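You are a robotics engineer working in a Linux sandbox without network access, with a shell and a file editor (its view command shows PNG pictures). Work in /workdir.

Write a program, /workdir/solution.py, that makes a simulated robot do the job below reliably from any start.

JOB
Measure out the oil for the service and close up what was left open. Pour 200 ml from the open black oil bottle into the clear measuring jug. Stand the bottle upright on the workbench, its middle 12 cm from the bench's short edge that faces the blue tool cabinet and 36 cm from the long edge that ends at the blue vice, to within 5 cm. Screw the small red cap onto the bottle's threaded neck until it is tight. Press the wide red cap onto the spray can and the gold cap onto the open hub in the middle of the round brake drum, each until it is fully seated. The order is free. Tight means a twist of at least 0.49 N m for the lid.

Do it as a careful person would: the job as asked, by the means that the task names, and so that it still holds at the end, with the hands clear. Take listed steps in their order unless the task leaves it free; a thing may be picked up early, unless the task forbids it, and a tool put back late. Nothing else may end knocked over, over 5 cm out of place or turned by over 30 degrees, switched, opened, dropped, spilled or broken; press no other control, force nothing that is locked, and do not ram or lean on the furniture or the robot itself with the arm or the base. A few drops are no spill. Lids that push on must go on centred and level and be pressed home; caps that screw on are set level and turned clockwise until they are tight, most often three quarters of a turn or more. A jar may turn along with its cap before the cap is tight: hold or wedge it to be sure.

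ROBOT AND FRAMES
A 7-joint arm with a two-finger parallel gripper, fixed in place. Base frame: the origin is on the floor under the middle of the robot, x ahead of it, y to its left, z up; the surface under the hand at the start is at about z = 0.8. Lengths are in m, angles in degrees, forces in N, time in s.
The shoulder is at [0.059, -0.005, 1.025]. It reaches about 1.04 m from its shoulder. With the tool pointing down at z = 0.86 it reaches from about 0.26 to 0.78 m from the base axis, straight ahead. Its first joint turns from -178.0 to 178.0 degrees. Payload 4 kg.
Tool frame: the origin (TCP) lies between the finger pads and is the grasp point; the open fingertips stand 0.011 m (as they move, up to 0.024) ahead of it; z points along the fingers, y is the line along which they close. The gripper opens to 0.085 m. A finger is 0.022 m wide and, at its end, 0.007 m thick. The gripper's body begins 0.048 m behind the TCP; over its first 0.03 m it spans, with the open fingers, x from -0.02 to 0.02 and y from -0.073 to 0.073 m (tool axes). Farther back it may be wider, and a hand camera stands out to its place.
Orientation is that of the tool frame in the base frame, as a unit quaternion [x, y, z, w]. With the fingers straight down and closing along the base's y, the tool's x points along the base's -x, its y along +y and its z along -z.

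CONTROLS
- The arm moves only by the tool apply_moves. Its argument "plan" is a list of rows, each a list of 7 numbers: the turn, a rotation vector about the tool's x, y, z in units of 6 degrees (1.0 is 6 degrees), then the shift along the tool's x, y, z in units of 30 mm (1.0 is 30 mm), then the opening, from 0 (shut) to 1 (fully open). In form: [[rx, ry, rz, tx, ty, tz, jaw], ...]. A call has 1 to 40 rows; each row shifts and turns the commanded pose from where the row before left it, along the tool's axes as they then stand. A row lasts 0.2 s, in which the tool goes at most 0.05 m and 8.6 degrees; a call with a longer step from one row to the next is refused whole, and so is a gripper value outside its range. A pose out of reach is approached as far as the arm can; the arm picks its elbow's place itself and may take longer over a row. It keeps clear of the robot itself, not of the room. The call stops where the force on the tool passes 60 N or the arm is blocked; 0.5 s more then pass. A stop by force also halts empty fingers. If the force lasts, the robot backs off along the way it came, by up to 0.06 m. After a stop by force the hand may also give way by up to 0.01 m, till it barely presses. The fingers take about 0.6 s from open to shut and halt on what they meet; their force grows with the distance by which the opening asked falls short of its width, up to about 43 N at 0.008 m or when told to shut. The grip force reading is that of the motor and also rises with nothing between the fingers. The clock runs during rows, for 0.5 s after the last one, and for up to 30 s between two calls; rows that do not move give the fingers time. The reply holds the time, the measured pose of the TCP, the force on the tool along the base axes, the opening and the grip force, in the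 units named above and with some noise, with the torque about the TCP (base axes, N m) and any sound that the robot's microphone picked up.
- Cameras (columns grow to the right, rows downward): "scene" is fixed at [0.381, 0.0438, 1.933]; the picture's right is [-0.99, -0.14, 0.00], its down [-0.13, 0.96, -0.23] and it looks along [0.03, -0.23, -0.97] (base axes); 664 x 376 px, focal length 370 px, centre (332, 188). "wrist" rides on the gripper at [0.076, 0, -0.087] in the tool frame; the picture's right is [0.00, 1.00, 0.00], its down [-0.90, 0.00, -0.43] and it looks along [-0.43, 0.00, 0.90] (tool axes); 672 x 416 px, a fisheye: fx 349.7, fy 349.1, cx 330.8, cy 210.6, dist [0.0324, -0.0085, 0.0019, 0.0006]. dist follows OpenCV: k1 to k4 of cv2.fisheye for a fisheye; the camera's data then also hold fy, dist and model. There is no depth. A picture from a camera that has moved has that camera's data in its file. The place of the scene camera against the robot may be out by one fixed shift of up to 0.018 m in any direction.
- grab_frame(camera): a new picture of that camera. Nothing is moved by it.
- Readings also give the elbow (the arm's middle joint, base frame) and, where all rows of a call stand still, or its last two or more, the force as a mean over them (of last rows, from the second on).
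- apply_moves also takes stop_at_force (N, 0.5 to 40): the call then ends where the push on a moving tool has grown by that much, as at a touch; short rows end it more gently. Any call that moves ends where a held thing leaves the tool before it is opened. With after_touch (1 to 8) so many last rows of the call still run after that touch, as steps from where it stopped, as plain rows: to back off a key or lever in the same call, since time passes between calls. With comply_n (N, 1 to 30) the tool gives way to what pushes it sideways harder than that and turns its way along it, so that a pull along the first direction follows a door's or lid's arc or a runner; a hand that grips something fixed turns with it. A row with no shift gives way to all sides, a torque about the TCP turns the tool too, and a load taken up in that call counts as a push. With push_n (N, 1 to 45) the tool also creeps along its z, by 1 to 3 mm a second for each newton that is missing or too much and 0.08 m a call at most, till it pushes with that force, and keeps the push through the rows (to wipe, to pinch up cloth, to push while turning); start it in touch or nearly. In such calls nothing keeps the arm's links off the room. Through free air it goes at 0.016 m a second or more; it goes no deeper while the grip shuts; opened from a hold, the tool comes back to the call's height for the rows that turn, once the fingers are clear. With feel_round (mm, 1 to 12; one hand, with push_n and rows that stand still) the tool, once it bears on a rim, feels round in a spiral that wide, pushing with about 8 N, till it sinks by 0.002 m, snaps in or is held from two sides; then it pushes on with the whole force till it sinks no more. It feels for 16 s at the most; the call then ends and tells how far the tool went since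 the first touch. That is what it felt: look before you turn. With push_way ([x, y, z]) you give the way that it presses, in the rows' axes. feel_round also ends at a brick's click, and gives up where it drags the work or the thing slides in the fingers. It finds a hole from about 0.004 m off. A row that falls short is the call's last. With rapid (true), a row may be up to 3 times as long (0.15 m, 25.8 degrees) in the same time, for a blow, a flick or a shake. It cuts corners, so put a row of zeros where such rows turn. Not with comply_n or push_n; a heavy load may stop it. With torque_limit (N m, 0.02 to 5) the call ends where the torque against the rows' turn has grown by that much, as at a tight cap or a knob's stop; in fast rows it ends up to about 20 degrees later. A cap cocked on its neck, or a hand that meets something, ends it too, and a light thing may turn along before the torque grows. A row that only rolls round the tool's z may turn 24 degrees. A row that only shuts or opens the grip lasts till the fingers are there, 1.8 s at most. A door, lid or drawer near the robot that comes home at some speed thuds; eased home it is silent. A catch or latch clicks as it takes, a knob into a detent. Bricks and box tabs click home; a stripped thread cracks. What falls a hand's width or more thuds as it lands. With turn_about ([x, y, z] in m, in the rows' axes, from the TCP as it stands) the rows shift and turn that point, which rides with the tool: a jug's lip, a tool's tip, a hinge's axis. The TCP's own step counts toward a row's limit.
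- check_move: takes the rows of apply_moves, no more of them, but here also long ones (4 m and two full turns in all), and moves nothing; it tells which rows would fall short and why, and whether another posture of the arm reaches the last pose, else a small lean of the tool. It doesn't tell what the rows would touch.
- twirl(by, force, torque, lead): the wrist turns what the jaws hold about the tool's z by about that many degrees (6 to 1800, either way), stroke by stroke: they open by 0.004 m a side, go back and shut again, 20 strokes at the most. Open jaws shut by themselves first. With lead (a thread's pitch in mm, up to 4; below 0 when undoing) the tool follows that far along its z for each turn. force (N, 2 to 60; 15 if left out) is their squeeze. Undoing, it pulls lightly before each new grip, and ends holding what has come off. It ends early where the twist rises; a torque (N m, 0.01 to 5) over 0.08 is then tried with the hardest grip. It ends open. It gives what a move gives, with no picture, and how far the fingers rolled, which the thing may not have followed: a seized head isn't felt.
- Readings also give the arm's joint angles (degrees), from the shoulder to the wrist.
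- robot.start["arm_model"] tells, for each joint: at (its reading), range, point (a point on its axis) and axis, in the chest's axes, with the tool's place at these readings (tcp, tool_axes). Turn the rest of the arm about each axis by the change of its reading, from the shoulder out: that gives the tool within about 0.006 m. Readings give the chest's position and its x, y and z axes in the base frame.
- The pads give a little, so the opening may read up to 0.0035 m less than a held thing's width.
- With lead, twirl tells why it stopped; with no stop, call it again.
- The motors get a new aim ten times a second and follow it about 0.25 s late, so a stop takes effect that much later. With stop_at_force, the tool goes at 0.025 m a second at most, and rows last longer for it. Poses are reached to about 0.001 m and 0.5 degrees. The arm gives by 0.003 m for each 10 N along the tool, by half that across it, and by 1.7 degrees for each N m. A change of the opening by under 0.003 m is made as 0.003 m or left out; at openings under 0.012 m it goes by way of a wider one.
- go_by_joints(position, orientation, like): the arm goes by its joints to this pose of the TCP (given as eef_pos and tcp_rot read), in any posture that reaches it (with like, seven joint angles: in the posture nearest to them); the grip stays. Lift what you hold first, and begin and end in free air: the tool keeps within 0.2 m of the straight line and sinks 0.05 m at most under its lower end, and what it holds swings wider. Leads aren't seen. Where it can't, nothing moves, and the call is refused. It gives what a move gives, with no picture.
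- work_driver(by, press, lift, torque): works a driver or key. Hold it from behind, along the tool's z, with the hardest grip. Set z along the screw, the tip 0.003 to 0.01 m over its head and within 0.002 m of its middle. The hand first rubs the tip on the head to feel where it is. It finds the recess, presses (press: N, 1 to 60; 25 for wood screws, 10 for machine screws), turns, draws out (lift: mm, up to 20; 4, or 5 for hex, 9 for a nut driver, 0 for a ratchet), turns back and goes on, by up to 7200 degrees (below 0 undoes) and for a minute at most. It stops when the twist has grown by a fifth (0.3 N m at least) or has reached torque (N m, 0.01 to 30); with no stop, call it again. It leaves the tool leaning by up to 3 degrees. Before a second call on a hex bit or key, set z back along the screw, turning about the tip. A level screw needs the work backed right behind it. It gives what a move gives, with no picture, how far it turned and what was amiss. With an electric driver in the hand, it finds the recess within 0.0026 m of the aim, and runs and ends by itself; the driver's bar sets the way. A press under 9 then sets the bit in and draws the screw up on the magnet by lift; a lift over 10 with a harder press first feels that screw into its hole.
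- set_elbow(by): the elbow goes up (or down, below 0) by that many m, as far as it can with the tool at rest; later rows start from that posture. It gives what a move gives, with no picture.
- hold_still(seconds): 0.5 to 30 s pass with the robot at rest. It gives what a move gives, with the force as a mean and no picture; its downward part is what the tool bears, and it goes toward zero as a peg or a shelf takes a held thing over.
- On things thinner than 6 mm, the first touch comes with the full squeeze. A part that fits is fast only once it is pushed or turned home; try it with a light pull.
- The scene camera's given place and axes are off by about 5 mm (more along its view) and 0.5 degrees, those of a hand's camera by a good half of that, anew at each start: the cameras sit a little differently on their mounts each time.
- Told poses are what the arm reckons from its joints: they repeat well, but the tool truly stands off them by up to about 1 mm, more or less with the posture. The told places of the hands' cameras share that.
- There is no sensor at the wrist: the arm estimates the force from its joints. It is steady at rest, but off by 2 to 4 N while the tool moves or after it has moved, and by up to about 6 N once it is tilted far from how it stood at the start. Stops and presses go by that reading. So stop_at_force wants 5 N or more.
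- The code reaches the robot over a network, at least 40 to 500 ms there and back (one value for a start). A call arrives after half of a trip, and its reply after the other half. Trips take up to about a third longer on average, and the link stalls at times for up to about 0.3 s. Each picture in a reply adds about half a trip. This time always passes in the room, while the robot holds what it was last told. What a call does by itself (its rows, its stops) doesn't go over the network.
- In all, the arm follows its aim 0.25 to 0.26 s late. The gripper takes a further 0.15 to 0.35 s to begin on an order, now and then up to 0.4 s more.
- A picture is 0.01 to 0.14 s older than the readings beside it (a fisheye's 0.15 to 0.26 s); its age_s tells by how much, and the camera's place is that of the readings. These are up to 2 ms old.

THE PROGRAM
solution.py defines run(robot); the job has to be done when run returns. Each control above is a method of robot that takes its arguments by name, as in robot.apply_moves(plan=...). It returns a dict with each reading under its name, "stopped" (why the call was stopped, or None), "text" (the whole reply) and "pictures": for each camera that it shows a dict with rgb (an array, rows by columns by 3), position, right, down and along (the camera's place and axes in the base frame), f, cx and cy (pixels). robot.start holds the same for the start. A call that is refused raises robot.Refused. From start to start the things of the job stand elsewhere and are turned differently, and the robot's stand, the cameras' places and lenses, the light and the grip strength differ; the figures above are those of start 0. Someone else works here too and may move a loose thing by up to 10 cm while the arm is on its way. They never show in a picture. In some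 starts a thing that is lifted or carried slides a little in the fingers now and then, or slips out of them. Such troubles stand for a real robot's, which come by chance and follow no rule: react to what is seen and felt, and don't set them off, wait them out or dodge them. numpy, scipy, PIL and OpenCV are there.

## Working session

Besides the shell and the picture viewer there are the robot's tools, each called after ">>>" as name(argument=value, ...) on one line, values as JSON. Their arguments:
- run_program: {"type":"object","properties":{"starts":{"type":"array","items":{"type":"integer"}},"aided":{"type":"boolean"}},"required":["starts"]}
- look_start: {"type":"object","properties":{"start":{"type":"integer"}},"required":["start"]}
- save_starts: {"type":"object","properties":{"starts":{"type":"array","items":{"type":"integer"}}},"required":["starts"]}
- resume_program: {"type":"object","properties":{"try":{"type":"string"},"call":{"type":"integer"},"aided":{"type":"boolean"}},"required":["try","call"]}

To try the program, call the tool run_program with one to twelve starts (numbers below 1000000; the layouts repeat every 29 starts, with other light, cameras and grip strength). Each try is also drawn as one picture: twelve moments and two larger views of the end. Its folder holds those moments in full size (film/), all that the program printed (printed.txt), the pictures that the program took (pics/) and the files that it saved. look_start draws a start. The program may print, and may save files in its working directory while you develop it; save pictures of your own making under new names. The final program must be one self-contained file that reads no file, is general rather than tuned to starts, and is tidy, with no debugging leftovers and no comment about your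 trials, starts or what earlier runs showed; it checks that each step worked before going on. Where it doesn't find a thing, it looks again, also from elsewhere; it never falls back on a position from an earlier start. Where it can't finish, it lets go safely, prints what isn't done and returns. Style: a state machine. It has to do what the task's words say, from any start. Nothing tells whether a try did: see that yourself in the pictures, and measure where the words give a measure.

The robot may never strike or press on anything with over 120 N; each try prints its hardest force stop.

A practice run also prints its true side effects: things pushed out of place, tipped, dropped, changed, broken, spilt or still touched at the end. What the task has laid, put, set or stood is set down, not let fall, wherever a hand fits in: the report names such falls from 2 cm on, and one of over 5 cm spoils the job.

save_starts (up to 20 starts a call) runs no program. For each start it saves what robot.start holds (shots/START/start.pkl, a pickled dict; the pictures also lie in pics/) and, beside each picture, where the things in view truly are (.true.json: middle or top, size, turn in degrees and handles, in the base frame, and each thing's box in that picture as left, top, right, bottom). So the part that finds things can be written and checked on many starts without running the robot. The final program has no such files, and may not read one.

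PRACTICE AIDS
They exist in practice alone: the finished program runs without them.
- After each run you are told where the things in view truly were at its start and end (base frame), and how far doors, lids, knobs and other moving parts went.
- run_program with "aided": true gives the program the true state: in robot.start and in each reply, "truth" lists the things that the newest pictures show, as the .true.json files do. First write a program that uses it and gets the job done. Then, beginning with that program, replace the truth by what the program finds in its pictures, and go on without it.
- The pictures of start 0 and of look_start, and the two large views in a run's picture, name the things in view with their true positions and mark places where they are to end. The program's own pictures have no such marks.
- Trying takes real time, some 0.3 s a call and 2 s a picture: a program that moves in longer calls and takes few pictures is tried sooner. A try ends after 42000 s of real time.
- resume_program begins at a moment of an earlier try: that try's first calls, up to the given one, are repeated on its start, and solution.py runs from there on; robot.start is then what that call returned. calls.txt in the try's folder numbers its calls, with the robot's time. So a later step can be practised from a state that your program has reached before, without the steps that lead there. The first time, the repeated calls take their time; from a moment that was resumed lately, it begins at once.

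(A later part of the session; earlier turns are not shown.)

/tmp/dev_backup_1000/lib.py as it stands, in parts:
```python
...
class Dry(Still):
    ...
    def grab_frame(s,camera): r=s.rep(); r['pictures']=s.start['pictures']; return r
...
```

View /workdir/dev/v.png

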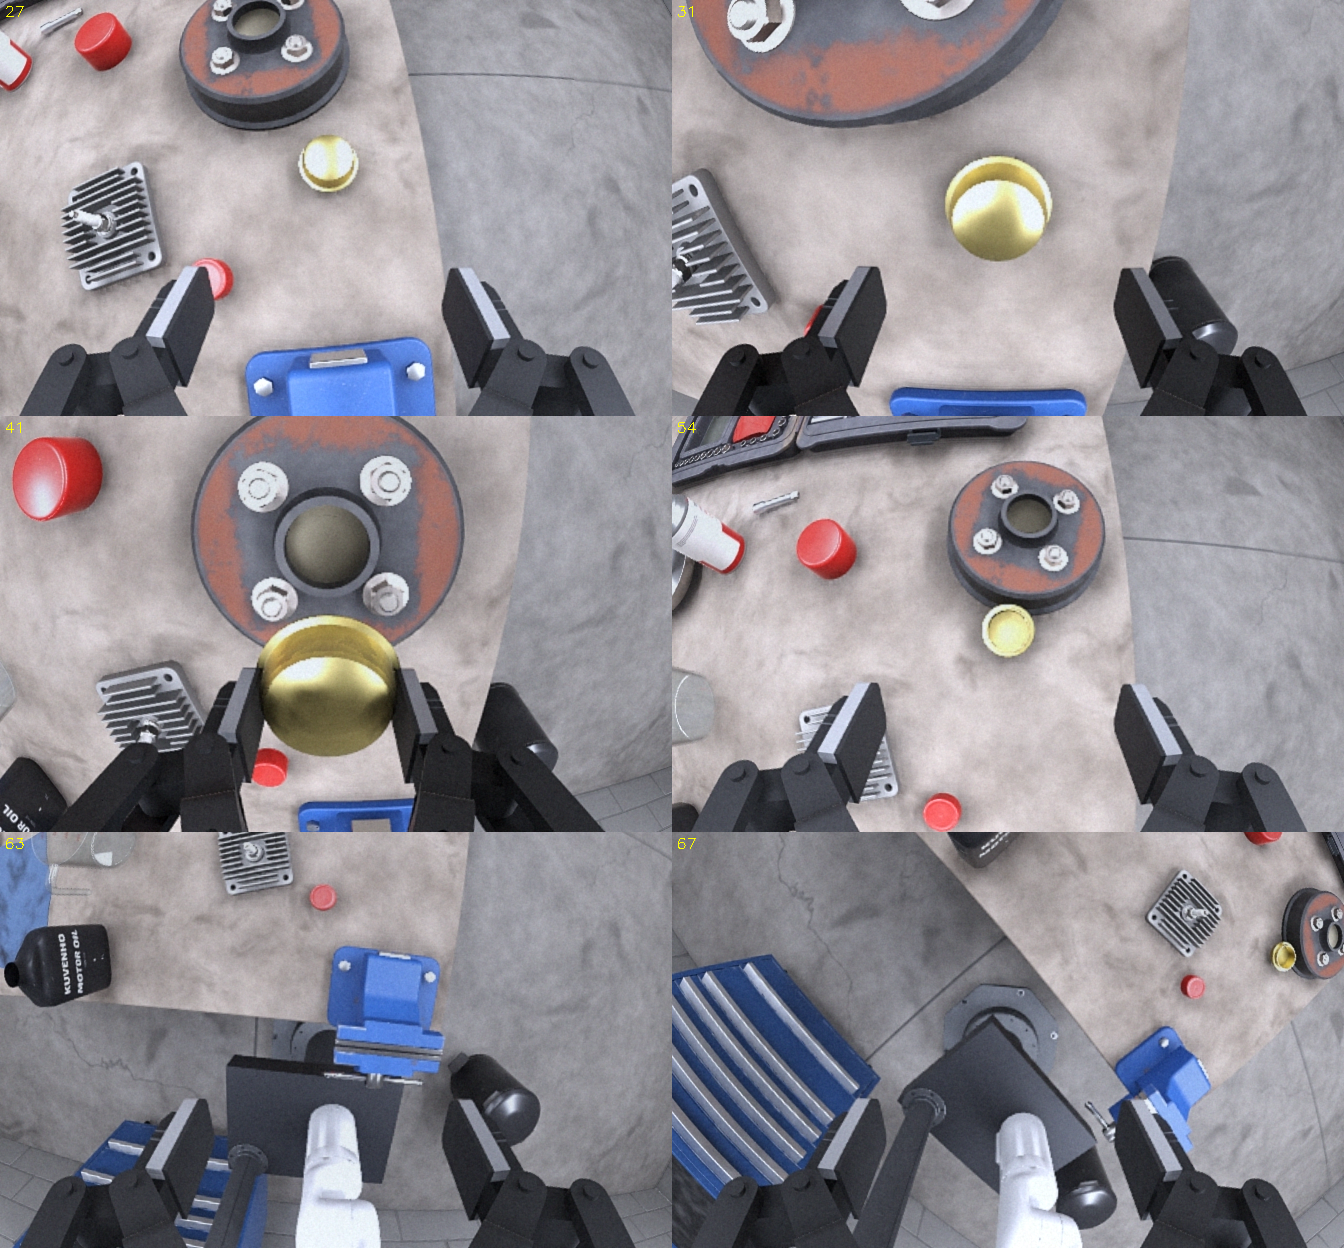

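```bash
cd /workdir; cp solution.py dev/solution_045.py; cat > solution.py <<'EOF'
def run(robot):
    s = robot.start
    print(s["text"][:900])
    for cam in ("scene", "wrist"):
        r = robot.grab_frame(camera=cam)
        for t in r.get("truth", []) if isinstance(r.get("truth"), list) else [r.get("truth")]:
            print(cam, t)
EOF
```

```text
(no output)
```

>>> resume_program(try="045_start604", call=36, aided=true)

```text
start 604: the program ran to its end; ended at 64 s after 2 calls; force stops 0; side effects: brake drum/cap is still touched; picture: runs/046_start604/film.png
truly, at the start (base frame, m): motor oil bottle middle [0.366, 0.453, 0.911], turned 7.0 degrees; measuring jug middle [0.557, 0.437, 0.872], turned 167.0 degrees; workbench top top [0.6, 0.38, 0.8], turned 180.0 degrees; penetrating oil can middle [0.798, 0.398, 0.881], turned 86.0 degrees; brake drum middle [0.719, -0.003, 0.834], turned -87.0 degrees; vice jaw middle [0.29, -0.05, 0.87], slid to -0.0 (shut 0.0, open 0.08); vice screw bar middle [0.215, -0.05, 0.846], turned to -0.0 degrees (shut 0.0, open 200.0); lid middle [0.48, 0.06, 0.811], turned 180.0 degrees; spark plug middle [0.54, 0.17, 0.843], turned -166.0 degrees; grease cap middle [0.58, -0.06, 0.815], turned 180.0 degrees
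truly, at the end (base frame, m): motor oil bottle middle [0.366, 0.453, 0.911], turned 7.0 degrees; measuring jug middle [0.557, 0.437, 0.872], turned 167.0 degrees; workbench top top [0.6, 0.38, 0.8], turned 180.0 degrees; penetrating oil can middle [0.798, 0.398, 0.881], turned 86.0 degrees; brake drum middle [0.719, -0.003, 0.834], turned -87.0 degrees; grease cap middle [0.72, -0.003, 0.882], turned 179.0 degrees; wheel nut middle [0.685, -0.04, 0.856], turned -87.0 degrees; wheel nut middle [0.756, -0.037, 0.856], turned -87.0 degrees; wheel nut middle [0.682, 0.03, 0.856], turned -87.0 degrees; wheel nut middle [0.753, 0.034, 0.856], turned -87.0 degrees; lid middle [0.78, 0.21, 0.823], turned 180.0 degrees; first side latch middle [0.931, 0.096, 0.835], turned to 55.0 degrees (shut 0.0, open 80.0); spark plug middle [0.54, 0.17, 0.843], turned -166.0 degrees; lid middle [0.48, 0.06, 0.811], turned 180.0 degrees; mower cylinder head middle [0.54, 0.17, 0.818], turned -166.0 degrees; quarter drive deep socket middle [0.999, 0.177, 0.833], turned 180.0 degrees
truly, parts that move: vice jaw slides from 0 (shut) to 80 (open) mm: -0 at the start, -0 to -0 on the way, -0 at the end; vice screw bar turns from 0 (shut) to 200 (open) degrees: -0 at the start, -0 to -0 on the way, -0 at the end; first side latch turns from 0 (shut) to 80 (open) degrees: 55 at the start, 55 to 55 on the way, 55 at the end
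7, 0.833], 'size': [0.012, 0.012, 0.05], 'yaw': 180.0, 'tilt': 90, 'foot_top_z': [0.827, 0.839]}
wrist {'name': 'motor oil bottle', 'centre': [0.366, 0.453, 0.911], 'size': [0.117, 0.058, 0.223], 'yaw': 7.0, 'tilt': 0, 'foot_top_z': [0.8, 1.023]}
wrist {'name': 'measuring jug', 'centre': [0.557, 0.437, 0.872], 'size': [0.173, 0.12, 0.145], 'yaw': 167.0, 'tilt': 0, 'foot_top_z': [0.8, 0.945], 'handles': [[0.479, 0.455, 0.88]]}
wrist {'name': 'workbench top', 'top': [0.6, 0.38, 0.8], 'size': [0.58, 0.52], 'yaw': 180.0}
wrist {'name': 'penetrating oil can', 'centre': [0.798, 0.398, 0.881], 'size': [0.066, 0.066, 0.162], 'yaw': 86.0, 'tilt': 0, 'foot_top_z': [0.8, 0.961]}
wrist {'name': 'brake drum', 'centre': [0.719, -0.003, 0.834], 'size': [0.188, 0.188, 0.068], 'yaw': -87.0, 'tilt': 0, 'foot_top_z': [0.8, 0.868]}
wrist {'name': 'grease cap', 'centre': [0.72, -0.003, 0.882], 'size': [0.056, 0.056, 0.03], 'yaw': 179.0, 'tilt': 10, 'foot_top_z': [0.862, 0.902]}
wrist {'name': 'wheel nut', 'centre': [0.685, -0.04, 0.856], 'size': [0.03, 0.03, 0.012], 'yaw': -87.0, 'tilt': 0, 'foot_top_z': [0.85, 0.862]}
wrist {'name': 'wheel nut', 'centre': [0.756, -0.037, 0.856], 'size': [0.03, 0.03, 0.012], 'yaw': -87.0, 'tilt': 0, 'foot_top_z': [0.85, 0.862]}
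wrist {'name': 'wheel nut', 'centre': [0.682, 0.03, 0.856], 'size': [0.03, 0.03, 0.012], 'yaw': -87.0, 'tilt': 0, 'foot_top_z': [0.85, 0.862]}
wrist {'name': 'wheel nut', 'centre': [0.753, 0.034, 0.856], 'size': [0.03, 0.03, 0.012], 'yaw': -87.0, 'tilt': 0, 'foot_top_z': [0.85, 0.862]}
wrist {'name': 'lid', 'centre': [0.78, 0.21, 0.823], 'size': [0.066, 0.066, 0.046], 'yaw': 180.0, 'tilt': 0, 'foot_top_z': [0.8, 0.845]}
wrist {'name': 'first side latch', 'centre': [0.931, 0.096, 0.835], 'handles': [[0.919, 0.096, 0.837]], 'moves': 'turns', 'axis': [0.0, -1.0, 0.0], 'pivot': [0.945, 0.096, 0.832], 'now': 55.0, 'shut_open': [0.0, 80.0]}
wrist {'name': 'spark plug', 'centre': [0.54, 0.17, 0.843], 'size': [0.02, 0.02, 0.066], 'yaw': -166.0, 'tilt': 0, 'foot_top_z': [0.81, 0.876]}
wrist {'name': 'lid', 'centre': [0.48, 0.06, 0.811], 'size': [0.04, 0.04, 0.022], 'yaw': 180.0, 'tilt': 0, 'foot_top_z': [0.8, 0.822]}
wrist {'name': 'mower cylinder head', 'centre': [0.54, 0.17, 0.818], 'size': [0.114, 0.104, 0.035], 'yaw': -166.0, 'tilt': 0, 'foot_top_z': [0.8, 0.835]}
wrist {'name': 'quarter drive deep socket', 'centre': [0.999, 0.177, 0.833], 'size': [0.012, 0.012, 0.05], 'yaw': 180.0, 'tilt': 90, 'foot_top_z': [0.827, 0.839]}
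```

```bash
cd /workdir; head -c 1200 runs/046_start604/printed.txt; cat > solution.py <<'EOF'
def run(robot):
    s = robot.start
    r = robot.grab_frame(camera="wrist")
    r = robot.grab_frame(camera="scene")
    r = robot.grab_frame(camera="wrist")
    for t in r.get("truth", []):
        if t["name"] in ("grease cap", "brake drum"):
            print(t)
    print(s["text"][:700])
EOF
```

```text
time: 63.4
eef_pos: [0.7188, -0.0032, 0.8993]
tcp_rot: [1.0, -0.003, 0.01, -0.005]
force: [-1.1, -0.7, -0.3]
torque: [0.36, 0.0, 0.08]
gripper_width: 0.0495
grasp_force: 34.3
joint angles: [-0.4, 54.8, 0.9, 46.0, -1.4, 78.2, 0.8]
elbow: [0.404, -0.008, 1.2669]
joints allow a turn about the tool's z of: [190.0, -190.0]
chest position: [-0.0, 0.0, 1.0248]
chest axes: [[1.0, 0.0, 0.0], [0.0, 1.0, 0.0], [0.0, 0.0, 1.0]]
stopped in row 4: the force on the tool changed by as much as was asked; the commanded pose now lies on the row's line, as far along as the tool got
scene {'name': 'motor oil bottle', 'centre': [0.366, 0.453, 0.911], 'size': [0.117, 0.058, 0.223], 'yaw': 7.0, 'tilt': 0, 'foot_top_z': [0.8, 1.023]}
scene {'name': 'measuring jug', 'centre': [0.557, 0.437, 0.872], 'size': [0.173, 0.12, 0.145], 'yaw': 167.0, 'tilt': 0, 'foot_top_z': [0.8, 0.945], 'handles': [[0.479, 0.455, 0.88]]}
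scene {'name': 'workbench top', 'top': [0.6, 0.38, 0.8], 'size': [0.58, 0.52], 'yaw': 180.0}
scene {'name': 'penetrating oil can', 'centre': [0.798, 0.398, 0.881], 'size': [0.066, 0.066, 0.162], 'yaw': 86.0, 'tilt': 0, 'foot_top_z': [0.8, 0.961]}
scene {'name': 'brake drum', 'centre': [0.719, -0.0
```

>>> resume_program(try="045_start604", call=35, aided=true)

```text
start 604: the program ran to its end; ended at 62 s after 3 calls; force stops 0; side effects: brake drum/cap is still touched; picture: runs/047_start604/film.png
truly, at the start (base frame, m): motor oil bottle middle [0.366, 0.453, 0.911], turned 7.0 degrees; measuring jug middle [0.557, 0.437, 0.872], turned 167.0 degrees; workbench top top [0.6, 0.38, 0.8], turned 180.0 degrees; penetrating oil can middle [0.798, 0.398, 0.881], turned 86.0 degrees; brake drum middle [0.719, -0.003, 0.834], turned -87.0 degrees; vice jaw middle [0.29, -0.05, 0.87], slid to -0.0 (shut 0.0, open 0.08); vice screw bar middle [0.215, -0.05, 0.846], turned to -0.0 degrees (shut 0.0, open 200.0); lid middle [0.48, 0.06, 0.811], turned 180.0 degrees; spark plug middle [0.54, 0.17, 0.843], turned -166.0 degrees; grease cap middle [0.58, -0.06, 0.815], turned 180.0 degrees
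truly, at the end (base frame, m): motor oil bottle middle [0.366, 0.453, 0.911], turned 7.0 degrees; measuring jug middle [0.557, 0.437, 0.872], turned 167.0 degrees; workbench top top [0.6, 0.38, 0.8], turned 180.0 degrees; penetrating oil can middle [0.798, 0.398, 0.881], turned 86.0 degrees; brake drum middle [0.719, -0.003, 0.834], turned -87.0 degrees; grease cap middle [0.72, -0.004, 0.892], turned 179.0 degrees; wheel nut middle [0.756, -0.037, 0.856], turned -87.0 degrees; wheel nut middle [0.685, -0.04, 0.856], turned -87.0 degrees; wheel nut middle [0.753, 0.034, 0.856], turned -87.0 degrees; wheel nut middle [0.682, 0.03, 0.856], turned -87.0 degrees; lid middle [0.78, 0.21, 0.823], turned 180.0 degrees; first side latch middle [0.931, 0.096, 0.835], turned to 55.0 degrees (shut 0.0, open 80.0); spark plug middle [0.54, 0.17, 0.843], turned -166.0 degrees; lid middle [0.48, 0.06, 0.811], turned 180.0 degrees; mower cylinder head middle [0.54, 0.17, 0.818], turned -166.0 degrees; quarter drive deep socket middle [0.999, 0.177, 0.833], turned 180.0 degrees
truly, parts that move: vice jaw slides from 0 (shut) to 80 (open) mm: -0 at the start, -0 to -0 on the way, -0 at the end; vice screw bar turns from 0 (shut) to 200 (open) degrees: -0 at the start, -0 to -0 on the way, -0 at the end; first side latch turns from 0 (shut) to 80 (open) degrees: 55 at the start, 55 to 55 on the way, 55 at the end
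{'name': 'brake drum', 'centre': [0.719, -0.003, 0.834], 'size': [0.188, 0.188, 0.068], 'yaw': -87.0, 'tilt': 0, 'foot_top_z': [0.8, 0.868]}
{'name': 'grease cap', 'centre': [0.72, -0.004, 0.892], 'size': [0.056, 0.056, 0.03], 'yaw': 179.0, 'tilt': 1, 'foot_top_z': [0.876, 0.908]}
time: 61.8
eef_pos: [0.7193, -0.0038, 0.9103]
tcp_rot: [1.0, -0.003, 0.009, -0.004]
force: [-0.1, 0.0, 0.4]
torque: [0.36, 0.11, 0.25]
gripper_width: 0.0495
grasp_force: 34.2
joint angles: [-0.4, 54.6, 1.0, 44.2, -1.3, 80.1, 0.7]
elbow: [0.403, -0.008, 1.2679]
joints allow a turn about the tool's z of: [190.0, -190.0]
chest position: [-0.0, 0.0, 1.0248]
chest axes: [[1.0, 0.0, 0.0], [0.0, 1.0, 0.0], [0.0, 0.0, 1.0]]
```

>>> resume_program(try="045_start604", call=37, aided=true)

```text
start 604: the program ran to its end; ended at 67 s after 3 calls; force stops 0; side effects: brake drum/cap is still touched; picture: runs/048_start604/film.png
truly, at the start (base frame, m): motor oil bottle middle [0.366, 0.453, 0.911], turned 7.0 degrees; measuring jug middle [0.557, 0.437, 0.872], turned 167.0 degrees; workbench top top [0.6, 0.38, 0.8], turned 180.0 degrees; penetrating oil can middle [0.798, 0.398, 0.881], turned 86.0 degrees; brake drum middle [0.719, -0.003, 0.834], turned -87.0 degrees; vice jaw middle [0.29, -0.05, 0.87], slid to -0.0 (shut 0.0, open 0.08); vice screw bar middle [0.215, -0.05, 0.846], turned to -0.0 degrees (shut 0.0, open 200.0); lid middle [0.48, 0.06, 0.811], turned 180.0 degrees; spark plug middle [0.54, 0.17, 0.843], turned -166.0 degrees; grease cap middle [0.58, -0.06, 0.815], turned 180.0 degrees
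truly, at the end (base frame, m): motor oil bottle middle [0.366, 0.453, 0.911], turned 7.0 degrees; measuring jug middle [0.557, 0.437, 0.872], turned 167.0 degrees; workbench top top [0.6, 0.38, 0.8], turned 180.0 degrees; penetrating oil can middle [0.798, 0.398, 0.881], turned 86.0 degrees; brake drum middle [0.719, -0.003, 0.834], turned -87.0 degrees; grease cap middle [0.719, -0.003, 0.881], turned 179.0 degrees; wheel nut middle [0.685, -0.04, 0.856], turned -87.0 degrees; wheel nut middle [0.682, 0.03, 0.856], turned -87.0 degrees; wheel nut middle [0.756, -0.037, 0.856], turned -87.0 degrees; wheel nut middle [0.753, 0.034, 0.856], turned -87.0 degrees; lid middle [0.78, 0.21, 0.823], turned 180.0 degrees; first side latch middle [0.931, 0.096, 0.835], turned to 55.0 degrees (shut 0.0, open 80.0); spark plug middle [0.54, 0.17, 0.843], turned -166.0 degrees; lid middle [0.48, 0.06, 0.811], turned 180.0 degrees; mower cylinder head middle [0.54, 0.17, 0.818], turned -166.0 degrees; quarter drive deep socket middle [0.999, 0.177, 0.833], turned 180.0 degrees
truly, parts that move: vice jaw slides from 0 (shut) to 80 (open) mm: -0 at the start, -0 to -0 on the way, -0 at the end; vice screw bar turns from 0 (shut) to 200 (open) degrees: -0 at the start, -0 to -0 on the way, -0 at the end; first side latch turns from 0 (shut) to 80 (open) degrees: 55 at the start, 55 to 55 on the way, 55 at the end
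{'name': 'brake drum', 'centre': [0.719, -0.003, 0.834], 'size': [0.188, 0.188, 0.068], 'yaw': -87.0, 'tilt': 0, 'foot_top_z': [0.8, 0.868]}
{'name': 'grease cap', 'centre': [0.719, -0.003, 0.881], 'size': [0.056, 0.056, 0.03], 'yaw': 179.0, 'tilt': 12, 'foot_top_z': [0.86, 0.902]}
time: 66.0
eef_pos: [0.7178, -0.0033, 0.8982]
tcp_rot: [1.0, -0.002, 0.023, -0.007]
force: [-2.2, -0.8, 24.4]
mean force: [-2.02, -1.09, 19.35]
torque: [0.35, 0.16, 0.16]
gripper_width: 0.0495
grasp_force: 34.0
joint angles: [-0.5, 53.3, 0.7, 49.3, -1.4, 74.8, 1.0]
elbow: [0.398, -0.0081, 1.276]
joints allow a turn about the tool's z of: [190.0, -190.0]
chest position: [-0.0005, 0.0001, 1.0248]
chest axes: [[1.0, 0.0, 0.0006], [0.0, 1.0, 0.0], [-0.0006, 0.0, 1.0]]
```

>>> resume_program(try="045_start604", call=38, aided=true)

```text
start 604: the program ran to its end; ended at 69 s after 3 calls; force stops 0; side effects: brake drum/cap tipped; brake drum was pushed out of place; picture: runs/049_start604/film.png
truly, at the start (base frame, m): motor oil bottle middle [0.366, 0.453, 0.911], turned 7.0 degrees; measuring jug middle [0.557, 0.437, 0.872], turned 167.0 degrees; workbench top top [0.6, 0.38, 0.8], turned 180.0 degrees; penetrating oil can middle [0.798, 0.398, 0.881], turned 86.0 degrees; brake drum middle [0.719, -0.003, 0.834], turned -87.0 degrees; vice jaw middle [0.29, -0.05, 0.87], slid to -0.0 (shut 0.0, open 0.08); vice screw bar middle [0.215, -0.05, 0.846], turned to -0.0 degrees (shut 0.0, open 200.0); lid middle [0.48, 0.06, 0.811], turned 180.0 degrees; spark plug middle [0.54, 0.17, 0.843], turned -166.0 degrees; grease cap middle [0.58, -0.06, 0.815], turned 180.0 degrees
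truly, at the end (base frame, m): motor oil bottle middle [0.366, 0.453, 0.911], turned 7.0 degrees; measuring jug middle [0.557, 0.437, 0.872], turned 167.0 degrees; workbench top top [0.6, 0.38, 0.8], turned 180.0 degrees; penetrating oil can middle [0.798, 0.398, 0.881], turned 86.0 degrees; brake drum middle [0.792, -0.034, 0.834], turned -105.0 degrees; grease cap middle [0.698, -0.02, 0.866], turned -136.0 degrees; wheel nut middle [0.767, 0.009, 0.856], turned -105.0 degrees; wheel nut middle [0.749, -0.059, 0.856], turned -105.0 degrees; wheel nut middle [0.836, -0.009, 0.856], turned -105.0 degrees; wheel nut middle [0.817, -0.078, 0.856], turned -105.0 degrees; lid middle [0.78, 0.21, 0.823], turned 180.0 degrees; first side latch middle [0.931, 0.096, 0.835], turned to 55.0 degrees (shut 0.0, open 80.0); spark plug middle [0.54, 0.17, 0.843], turned -166.0 degrees; lid middle [0.48, 0.06, 0.811], turned 180.0 degrees; mower cylinder head middle [0.54, 0.17, 0.818], turned -166.0 degrees; quarter drive deep socket middle [0.999, 0.177, 0.833], turned 180.0 degrees
truly, parts that move: vice jaw slides from 0 (shut) to 80 (open) mm: -0 at the start, -0 to -0 on the way, -0 at the end; vice screw bar turns from 0 (shut) to 200 (open) degrees: -0 at the start, -0 to -0 on the way, -0 at the end; first side latch turns from 0 (shut) to 80 (open) degrees: 55 at the start, 55 to 55 on the way, 55 at the end
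{'name': 'brake drum', 'centre': [0.792, -0.034, 0.834], 'size': [0.188, 0.188, 0.068], 'yaw': -105.0, 'tilt': 0, 'foot_top_z': [0.8, 0.868]}
{'name': 'grease cap', 'centre': [0.742, -0.014, 0.879], 'size': [0.056, 0.056, 0.03], 'yaw': -61.0, 'tilt': 70, 'foot_top_z': [0.837, 0.921]}
time: 68.0
eef_pos: [0.718, -0.0034, 0.8976]
tcp_rot: [1.0, -0.003, 0.023, -0.007]
force: [-0.4, -0.7, 0.3]
mean force: [-0.98, -0.64, 0.73]
torque: [0.3, -0.01, 0.07]
gripper_width: 0.0852
grasp_force: 0.1
joint angles: [-0.5, 53.3, 0.7, 49.4, -1.4, 74.7, 0.9]
elbow: [0.397, -0.0081, 1.276]
joints allow a turn about the tool's z of: [190.0, -190.0]
chest position: [-0.0, 0.0, 1.0248]
chest axes: [[1.0, 0.0, 0.0], [0.0, 1.0, 0.0], [0.0, 0.0, 1.0]]
```

```bash
cd /workdir; cat dev/p2_motion.py | sed -n '/^class Arm/,$p'; grep -n "CAPS\b" dev/p[1-5]*.py | head; sed -n '/^Cap = /,/^$/p' dev/p[1-5]*.py
```

```text
class Arm:
    """Plans and makes moves, and keeps the newest readings."""

    def __init__(self, robot, room):
        self.robot, self.room = robot, room
        self.kin = Kinematics(robot.start)
        self.reply = robot.start
        self.sounds = ""
        self.jaw = 1.0
        self.load = NO_LOAD
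        self.random = np.random.default_rng(0)

    @property
    def p(self):
        return np.array(self.reply["eef_pos"])

    @property
    def rot(self):
        return Rotation.from_quat(self.reply["tcp_rot"]).as_matrix()

    @property
    def pose(self):
        return self.p, self.rot

    @property
    def q(self):
        return np.radians(self.reply["joint angles"])

    @property
    def width(self):
        return self.reply["gripper_width"]

    def grips(self):
        """Whether something is squeezed between the fingers."""
        return self.reply["grasp_force"] > 4 and self.width > 0.012

    # Planning

    def hand_gap(self, tcp, tool, skip, load):
        """Least distance of the hand and its load from the room. Only fingers and load may skip the bench."""
        parts = (HAND_BALLS, set(skip) - {"bench"}), (FINGER_BALLS, skip), (load, skip)
        return np.min([self.room.gap(placed(balls, tcp, tool), balls[..., 3], free) for balls, free in parts], 0)

    def arm_gap(self, q, skip, load):
        """Least distance of the arm from the room, of arm, hand and load from the robot itself, and from sagging."""
        tcp, tool, points, _ = self.kin.forward(q)
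        share = np.linspace(0, 1, 7)[:, None]
        upper = points[:, 1, None] * (1 - share) + points[:, 3, None] * share
        lower = points[:, 3, None] * (1 - share) + points[:, 5, None] * share
        links = np.concatenate([upper[:, 2:], lower], 1)
        trunk = np.concatenate([upper[:, :5], points[:, 1, None] - np.outer([0.08, 0.16, 0.24], UP)], 1)
        gaps = [self.room.gap(links, 0.06, set(skip) - {"bench"}), post_gap(links, 0.06)]
        for balls in (HAND_BALLS, FINGER_BALLS, load):
            centres = placed(balls, tcp, tool)
            own = np.linalg.norm(centres[:, :, None] - trunk[:, None], axis=-1).min(2) - balls[..., 3] - 0.065
            gaps += [own.min(1, initial=1), post_gap(centres, balls[..., 3])]
        masses = np.concatenate([ARM_MASSES, load[:, 4]])
        levers = np.concatenate([points[:, [3, 5]], tcp[:, None], placed(load, tcp, tool)], 1) - points[:, 1, None]
        gaps.append((SHOULDER_BEARS - np.linalg.norm(masses @ levers[..., :2], axis=1)) / masses.sum())
        return np.min(gaps, 0)

    def clearance(self, q):
        return np.minimum(self.hand_gap(*self.kin.forward(q)[:2], (), self.load), self.arm_gap(q, (), self.load))

    def postures(self, places, axes):
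        """All postures found for each pose: their joint angles and the index of their pose."""
        seeds = np.array([self.kin.seeds(p) for p in places])
        index = np.repeat(np.arange(len(places)), seeds.shape[1])
        q, reached = self.kin.inverse(places[index], axes[index], seeds.reshape(-1, 7))
        fresh = np.zeros(len(q), bool)
        fresh[np.unique(np.column_stack([index, np.round(q * 2)]), axis=0, return_index=True)[1]] = True
        return q[reached & fresh], index[reached & fresh]

    def options(self, paths, costs=0.0, skip=(), load=None, laden=range(99), here=False, wanted=0.03, least=0.008):
        """Ways to follow equally long paths of poses, best first: (cost, index of the path, first posture).

        The load is in the hand at the poses that laden names. With here, all begin in the arm's present posture.
        """
        places, axes = (np.array([[pose[part] for pose in path] for path in paths]) for part in (0, 1))
        loads = [(self.load if load is None else load) if k in laden else NO_LOAD for k in range(len(paths[0]))]
        gap = np.min([self.hand_gap(places[:, k], axes[:, k], skip, balls) for k, balls in enumerate(loads)], 0)
        index = np.flatnonzero((gap > least) & self.kin.in_reach(places, axes).all(1))
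        q = np.tile(self.q, (len(index), 1))
        if len(index) and not here:
            q, among = self.postures(places[index, 0], axes[index, 0])
            index = index[among]
        first, strain, gap = q, np.zeros(len(q)), gap[index]
        for k, balls in enumerate(loads):
            if not len(q):
                return []
            after, reached = self.kin.inverse(places[index, k], axes[index, k], q, 10)
            gap = np.minimum(gap, self.arm_gap(after, skip, balls))
            strain = np.maximum(strain, self.kin.strain(after))
            good = reached & (gap > least) & (np.abs(after - q).max(1) < 1.0)
            q, index, first, strain, gap = after[good], index[good], first[good], strain[good], gap[good]
        cost = strain + 2 * (np.maximum(0, wanted - gap) / wanted) ** 2 + 0.08 * np.abs(first - self.q).sum(1)
        cost += np.broadcast_to(costs, len(paths))[index]
        return [(cost[i], index[i], first[i]) for i in np.argsort(cost) if cost[i] < np.inf]

    def price(self, paths, costs=0.0, **limits):
        """The cost of the best way to follow one of these paths."""
        return min((option[0] for option in self.options(paths, costs, **limits)), default=np.inf)

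    def route(self, goal, upright=None):
        """Postures to pass on the way to a goal. An upright axis of the tool frame stays near the vertical."""
        start = self.q
        share = np.linspace(0, 1, 25)[:, None, None]
        ends = self.clearance(np.array([start, goal])) - 0.003

        def passable(near, far, gap):
            q = (near * (1 - share) + far * share).reshape(-1, 7)
            tcp, tool = self.kin.forward(q)[:2]
            away = np.linalg.norm(tcp - self.kin.forward(near)[0], axis=1)
            good = self.clearance(q) > np.minimum(0.035, gap + 0.15 * away)
            if upright is not None:
                good &= (tool @ upright)[:, 2] > np.cos(np.radians(28))
            return good.reshape(len(share), -1).all(0)

        half = ((start + goal) / 2)[None]
        if passable(start, half, ends[0])[0] and passable(goal, half, ends[1])[0]:
            return [goal]
        for spread in (0.2, 0.35, 0.5, 0.7, 1.0):
            mix = self.random.uniform(0, 1, (300, 1))
            vias = start * mix + goal * (1 - mix) + self.random.normal(0, spread, (300, 7)) * [1, 1, 0.3, 1, 1, 1, 1]
            vias = np.clip(vias, self.kin.low + 0.15, self.kin.high - 0.15)
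            vias = vias[self.clearance(vias) > 0.04]
            for end, gap in zip((start, goal), ends):
                vias = vias[passable(end, vias, gap)] if len(vias) else vias
            if len(vias):
                length = np.linalg.norm(vias - start, axis=1) + np.linalg.norm(vias - goal, axis=1)
                return [vias[np.argmin(length + self.kin.strain(vias))], goal]
        return None

    def hops(self, start, end):
        """A straight way in joint space, cut into pieces along which the tool goes nearly straight."""
        tcp = self.kin.forward(np.linspace(start, end, 9))[0]
        if np.linalg.norm(tcp - np.linspace(tcp[0], tcp[-1], 9), axis=1).max() < 0.04:
            return [end]
        return self.hops(start, (start + end) / 2) + self.hops((start + end) / 2, end)

    # Moving

    def call(self, control, **arguments):
        """Works one of the robot's controls. Tells whether it ran to its end."""
        self.reply = control(**arguments)
        self.sounds += "".join(text for text in self.reply["text"].splitlines() if text.startswith("heard"))
        return not self.reply["stopped"]

    def travel(self, goal, upright=None):
        """Goes to a posture by the joints. Tells whether it got there."""
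        way = self.route(goal, upright)
        if way is None:
            return False
        for a, b in zip([self.q] + way, way):
            for q in self.hops(a, b):
                tcp, tool = self.kin.forward(q)[:2]
                try:
                    arrived = self.call(self.robot.go_by_joints, position=tcp[0].tolist(), like=np.degrees(q).tolist(),
                                        orientation=Rotation.from_matrix(tool[0]).as_quat().tolist())
                except self.robot.Refused:
                    return False
                if not arrived:
                    raise Trouble("the arm was stopped on its way: " + self.reply["stopped"])
        return True

    def rise(self, by):
        """Lifts the hand straight up, if it can."""
        path = [raised(self.pose, by * share) for share in (0.5, 1)]
        if self.options([path], here=True, least=min(0, self.clearance(self.q[None])[0]) - 0.005):
            self.trace(path, 0.02)

    def reach(self, paths, costs=0.0, upright=None, **limits):
        """Goes to the beginning of the best of several paths and tells which one that is."""
        options = self.options(paths, costs, **limits)
        for count in (2, 4, 8, 16) if options else ():
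            for _, index, q in options[:count]:
                if self.travel(q, upright):
                    return index
            self.rise(0.06)
        raise Trouble("no way found for the arm")

    def follow(self, poses, step, swing, **options):
        """Straight moves through these poses. Tells whether the tool got to the last."""
        poses = [pose for a, b in zip([self.pose] + poses, poses) for pose in line(a, b, step, swing)]
        rows = []
        for (p0, r0), (p1, r1) in zip([self.pose] + poses, poses):
            spin = Rotation.from_matrix(r0.T @ r1).as_rotvec(degrees=True)
            rows.append([*(spin / 6).tolist(), *(r0.T @ (p1 - p0) / 0.03).tolist(), self.jaw])
        for k in range(0, len(rows), 40):
            p, rot = poses[k:k + 40][-1]
            if not self.call(self.robot.apply_moves, plan=rows[k:k + 40], **options):
                return False
            if np.linalg.norm(self.p - p) > 0.025 or angle_between(self.rot, rot) > 6:
                return False
        return True

    def trace(self, poses, step=0.03, swing=6.0):
        if not self.follow(poses, step, swing):
            raise Trouble("a move fell short: %s" % (self.reply["stopped"] or "out of reach"))

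    def withdraw(self, by):
        """Takes the push off the tool, which has given way to it, and lifts it."""
        clear = raised(self.pose, by)
        self.follow([clear], 0.02, 6)
        self.trace([clear], 0.02)

    def touch(self, pose, force):
        """Creeps toward a pose until something is felt. Tells whether something was."""
        return not self.follow([pose], 0.005, 3, stop_at_force=force)

    def press(self, force, rows, **options):
        """Pushes down with a force. The arm gives way inward as it does, and is led that way so as not to shove."""
        way = unit(-UP - 0.25 * heading(azimuth_of(self.p))) if not options else -UP
        self.call(self.robot.apply_moves, plan=[[0, 0, 0, 0, 0, 0, self.jaw]] * rows, push_n=force,
                  push_way=(way @ self.rot).tolist(), **options)

    def roll(self, turns, **options):
        """Turns the tool about its own axis, clockwise from above, by so many degrees a row."""
        if not self.call(self.robot.apply_moves, plan=[[0, 0, by / 6, 0, 0, 0, self.jaw] for by in turns], **options):
            raise Trouble("a turn was stopped: " + self.reply["stopped"])

    def grip(self, width):
        self.jaw = float(np.clip(width / 0.085, 0, 1))
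        self.call(self.robot.apply_moves, plan=[[0, 0, 0, 0, 0, 0, self.jaw]])

    def wait(self, seconds=0.5):
        """Rests, and gives the mean force on the tool."""
        self.call(self.robot.hold_still, seconds=seconds)
        return np.array(self.reply["mean force"])


dev/p5_eye.py:19:CAPS = {"gold cap": Cap("drum", 0.068, 0.060, 24), "wide cap": Cap("can", 0.161, 0.130, 14),
dev/p5_eye.py:64:        return name in CAPS and name in self.handled
dev/p5_eye.py:72:        return name in CAPS and name in self.things and \
dev/p5_eye.py:183:        return [name for name in missed if not any(name in (cap, CAPS[cap].seat) for cap in astray)]
dev/p5_eye.py:292:        seat = CAPS[name].seat
dev/p5_eye.py:298:                self.note(name, (at(middle_of(name, pose), CAPS[name].home), LEVEL))
dev/p5_eye.py:303:        pose, home = self.things[name], (at(self.place_of(CAPS[name].seat), CAPS[name].home), LEVEL)
Cap = namedtuple("Cap", "seat rim home push")
CAPS = {"gold cap": Cap("drum", 0.068, 0.060, 24), "wide cap": Cap("can", 0.161, 0.130, 14),
        "small cap": Cap("bottle", 0.223, 0.205, 18)}
LOOSE = ("drum", "bottle", "jug", "can", "wide cap", "gold cap", "small cap")
CLUTTER_HEIGHT = 0.08
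AROUND = range(-165, 181, 15)
# The camera's places for a survey: distance from the base axis, azimuth from the bench's middle, height, lean.
SURVEY = ((0.43, -22, 0.55, -18), (0.43, 22, 0.55, -18), (0.53, 24, 0.52, -3), (0.66, 15, 0.5, 4),
          (0.66, -15, 0.5, 4), (0.53, -24, 0.52, -3))
```

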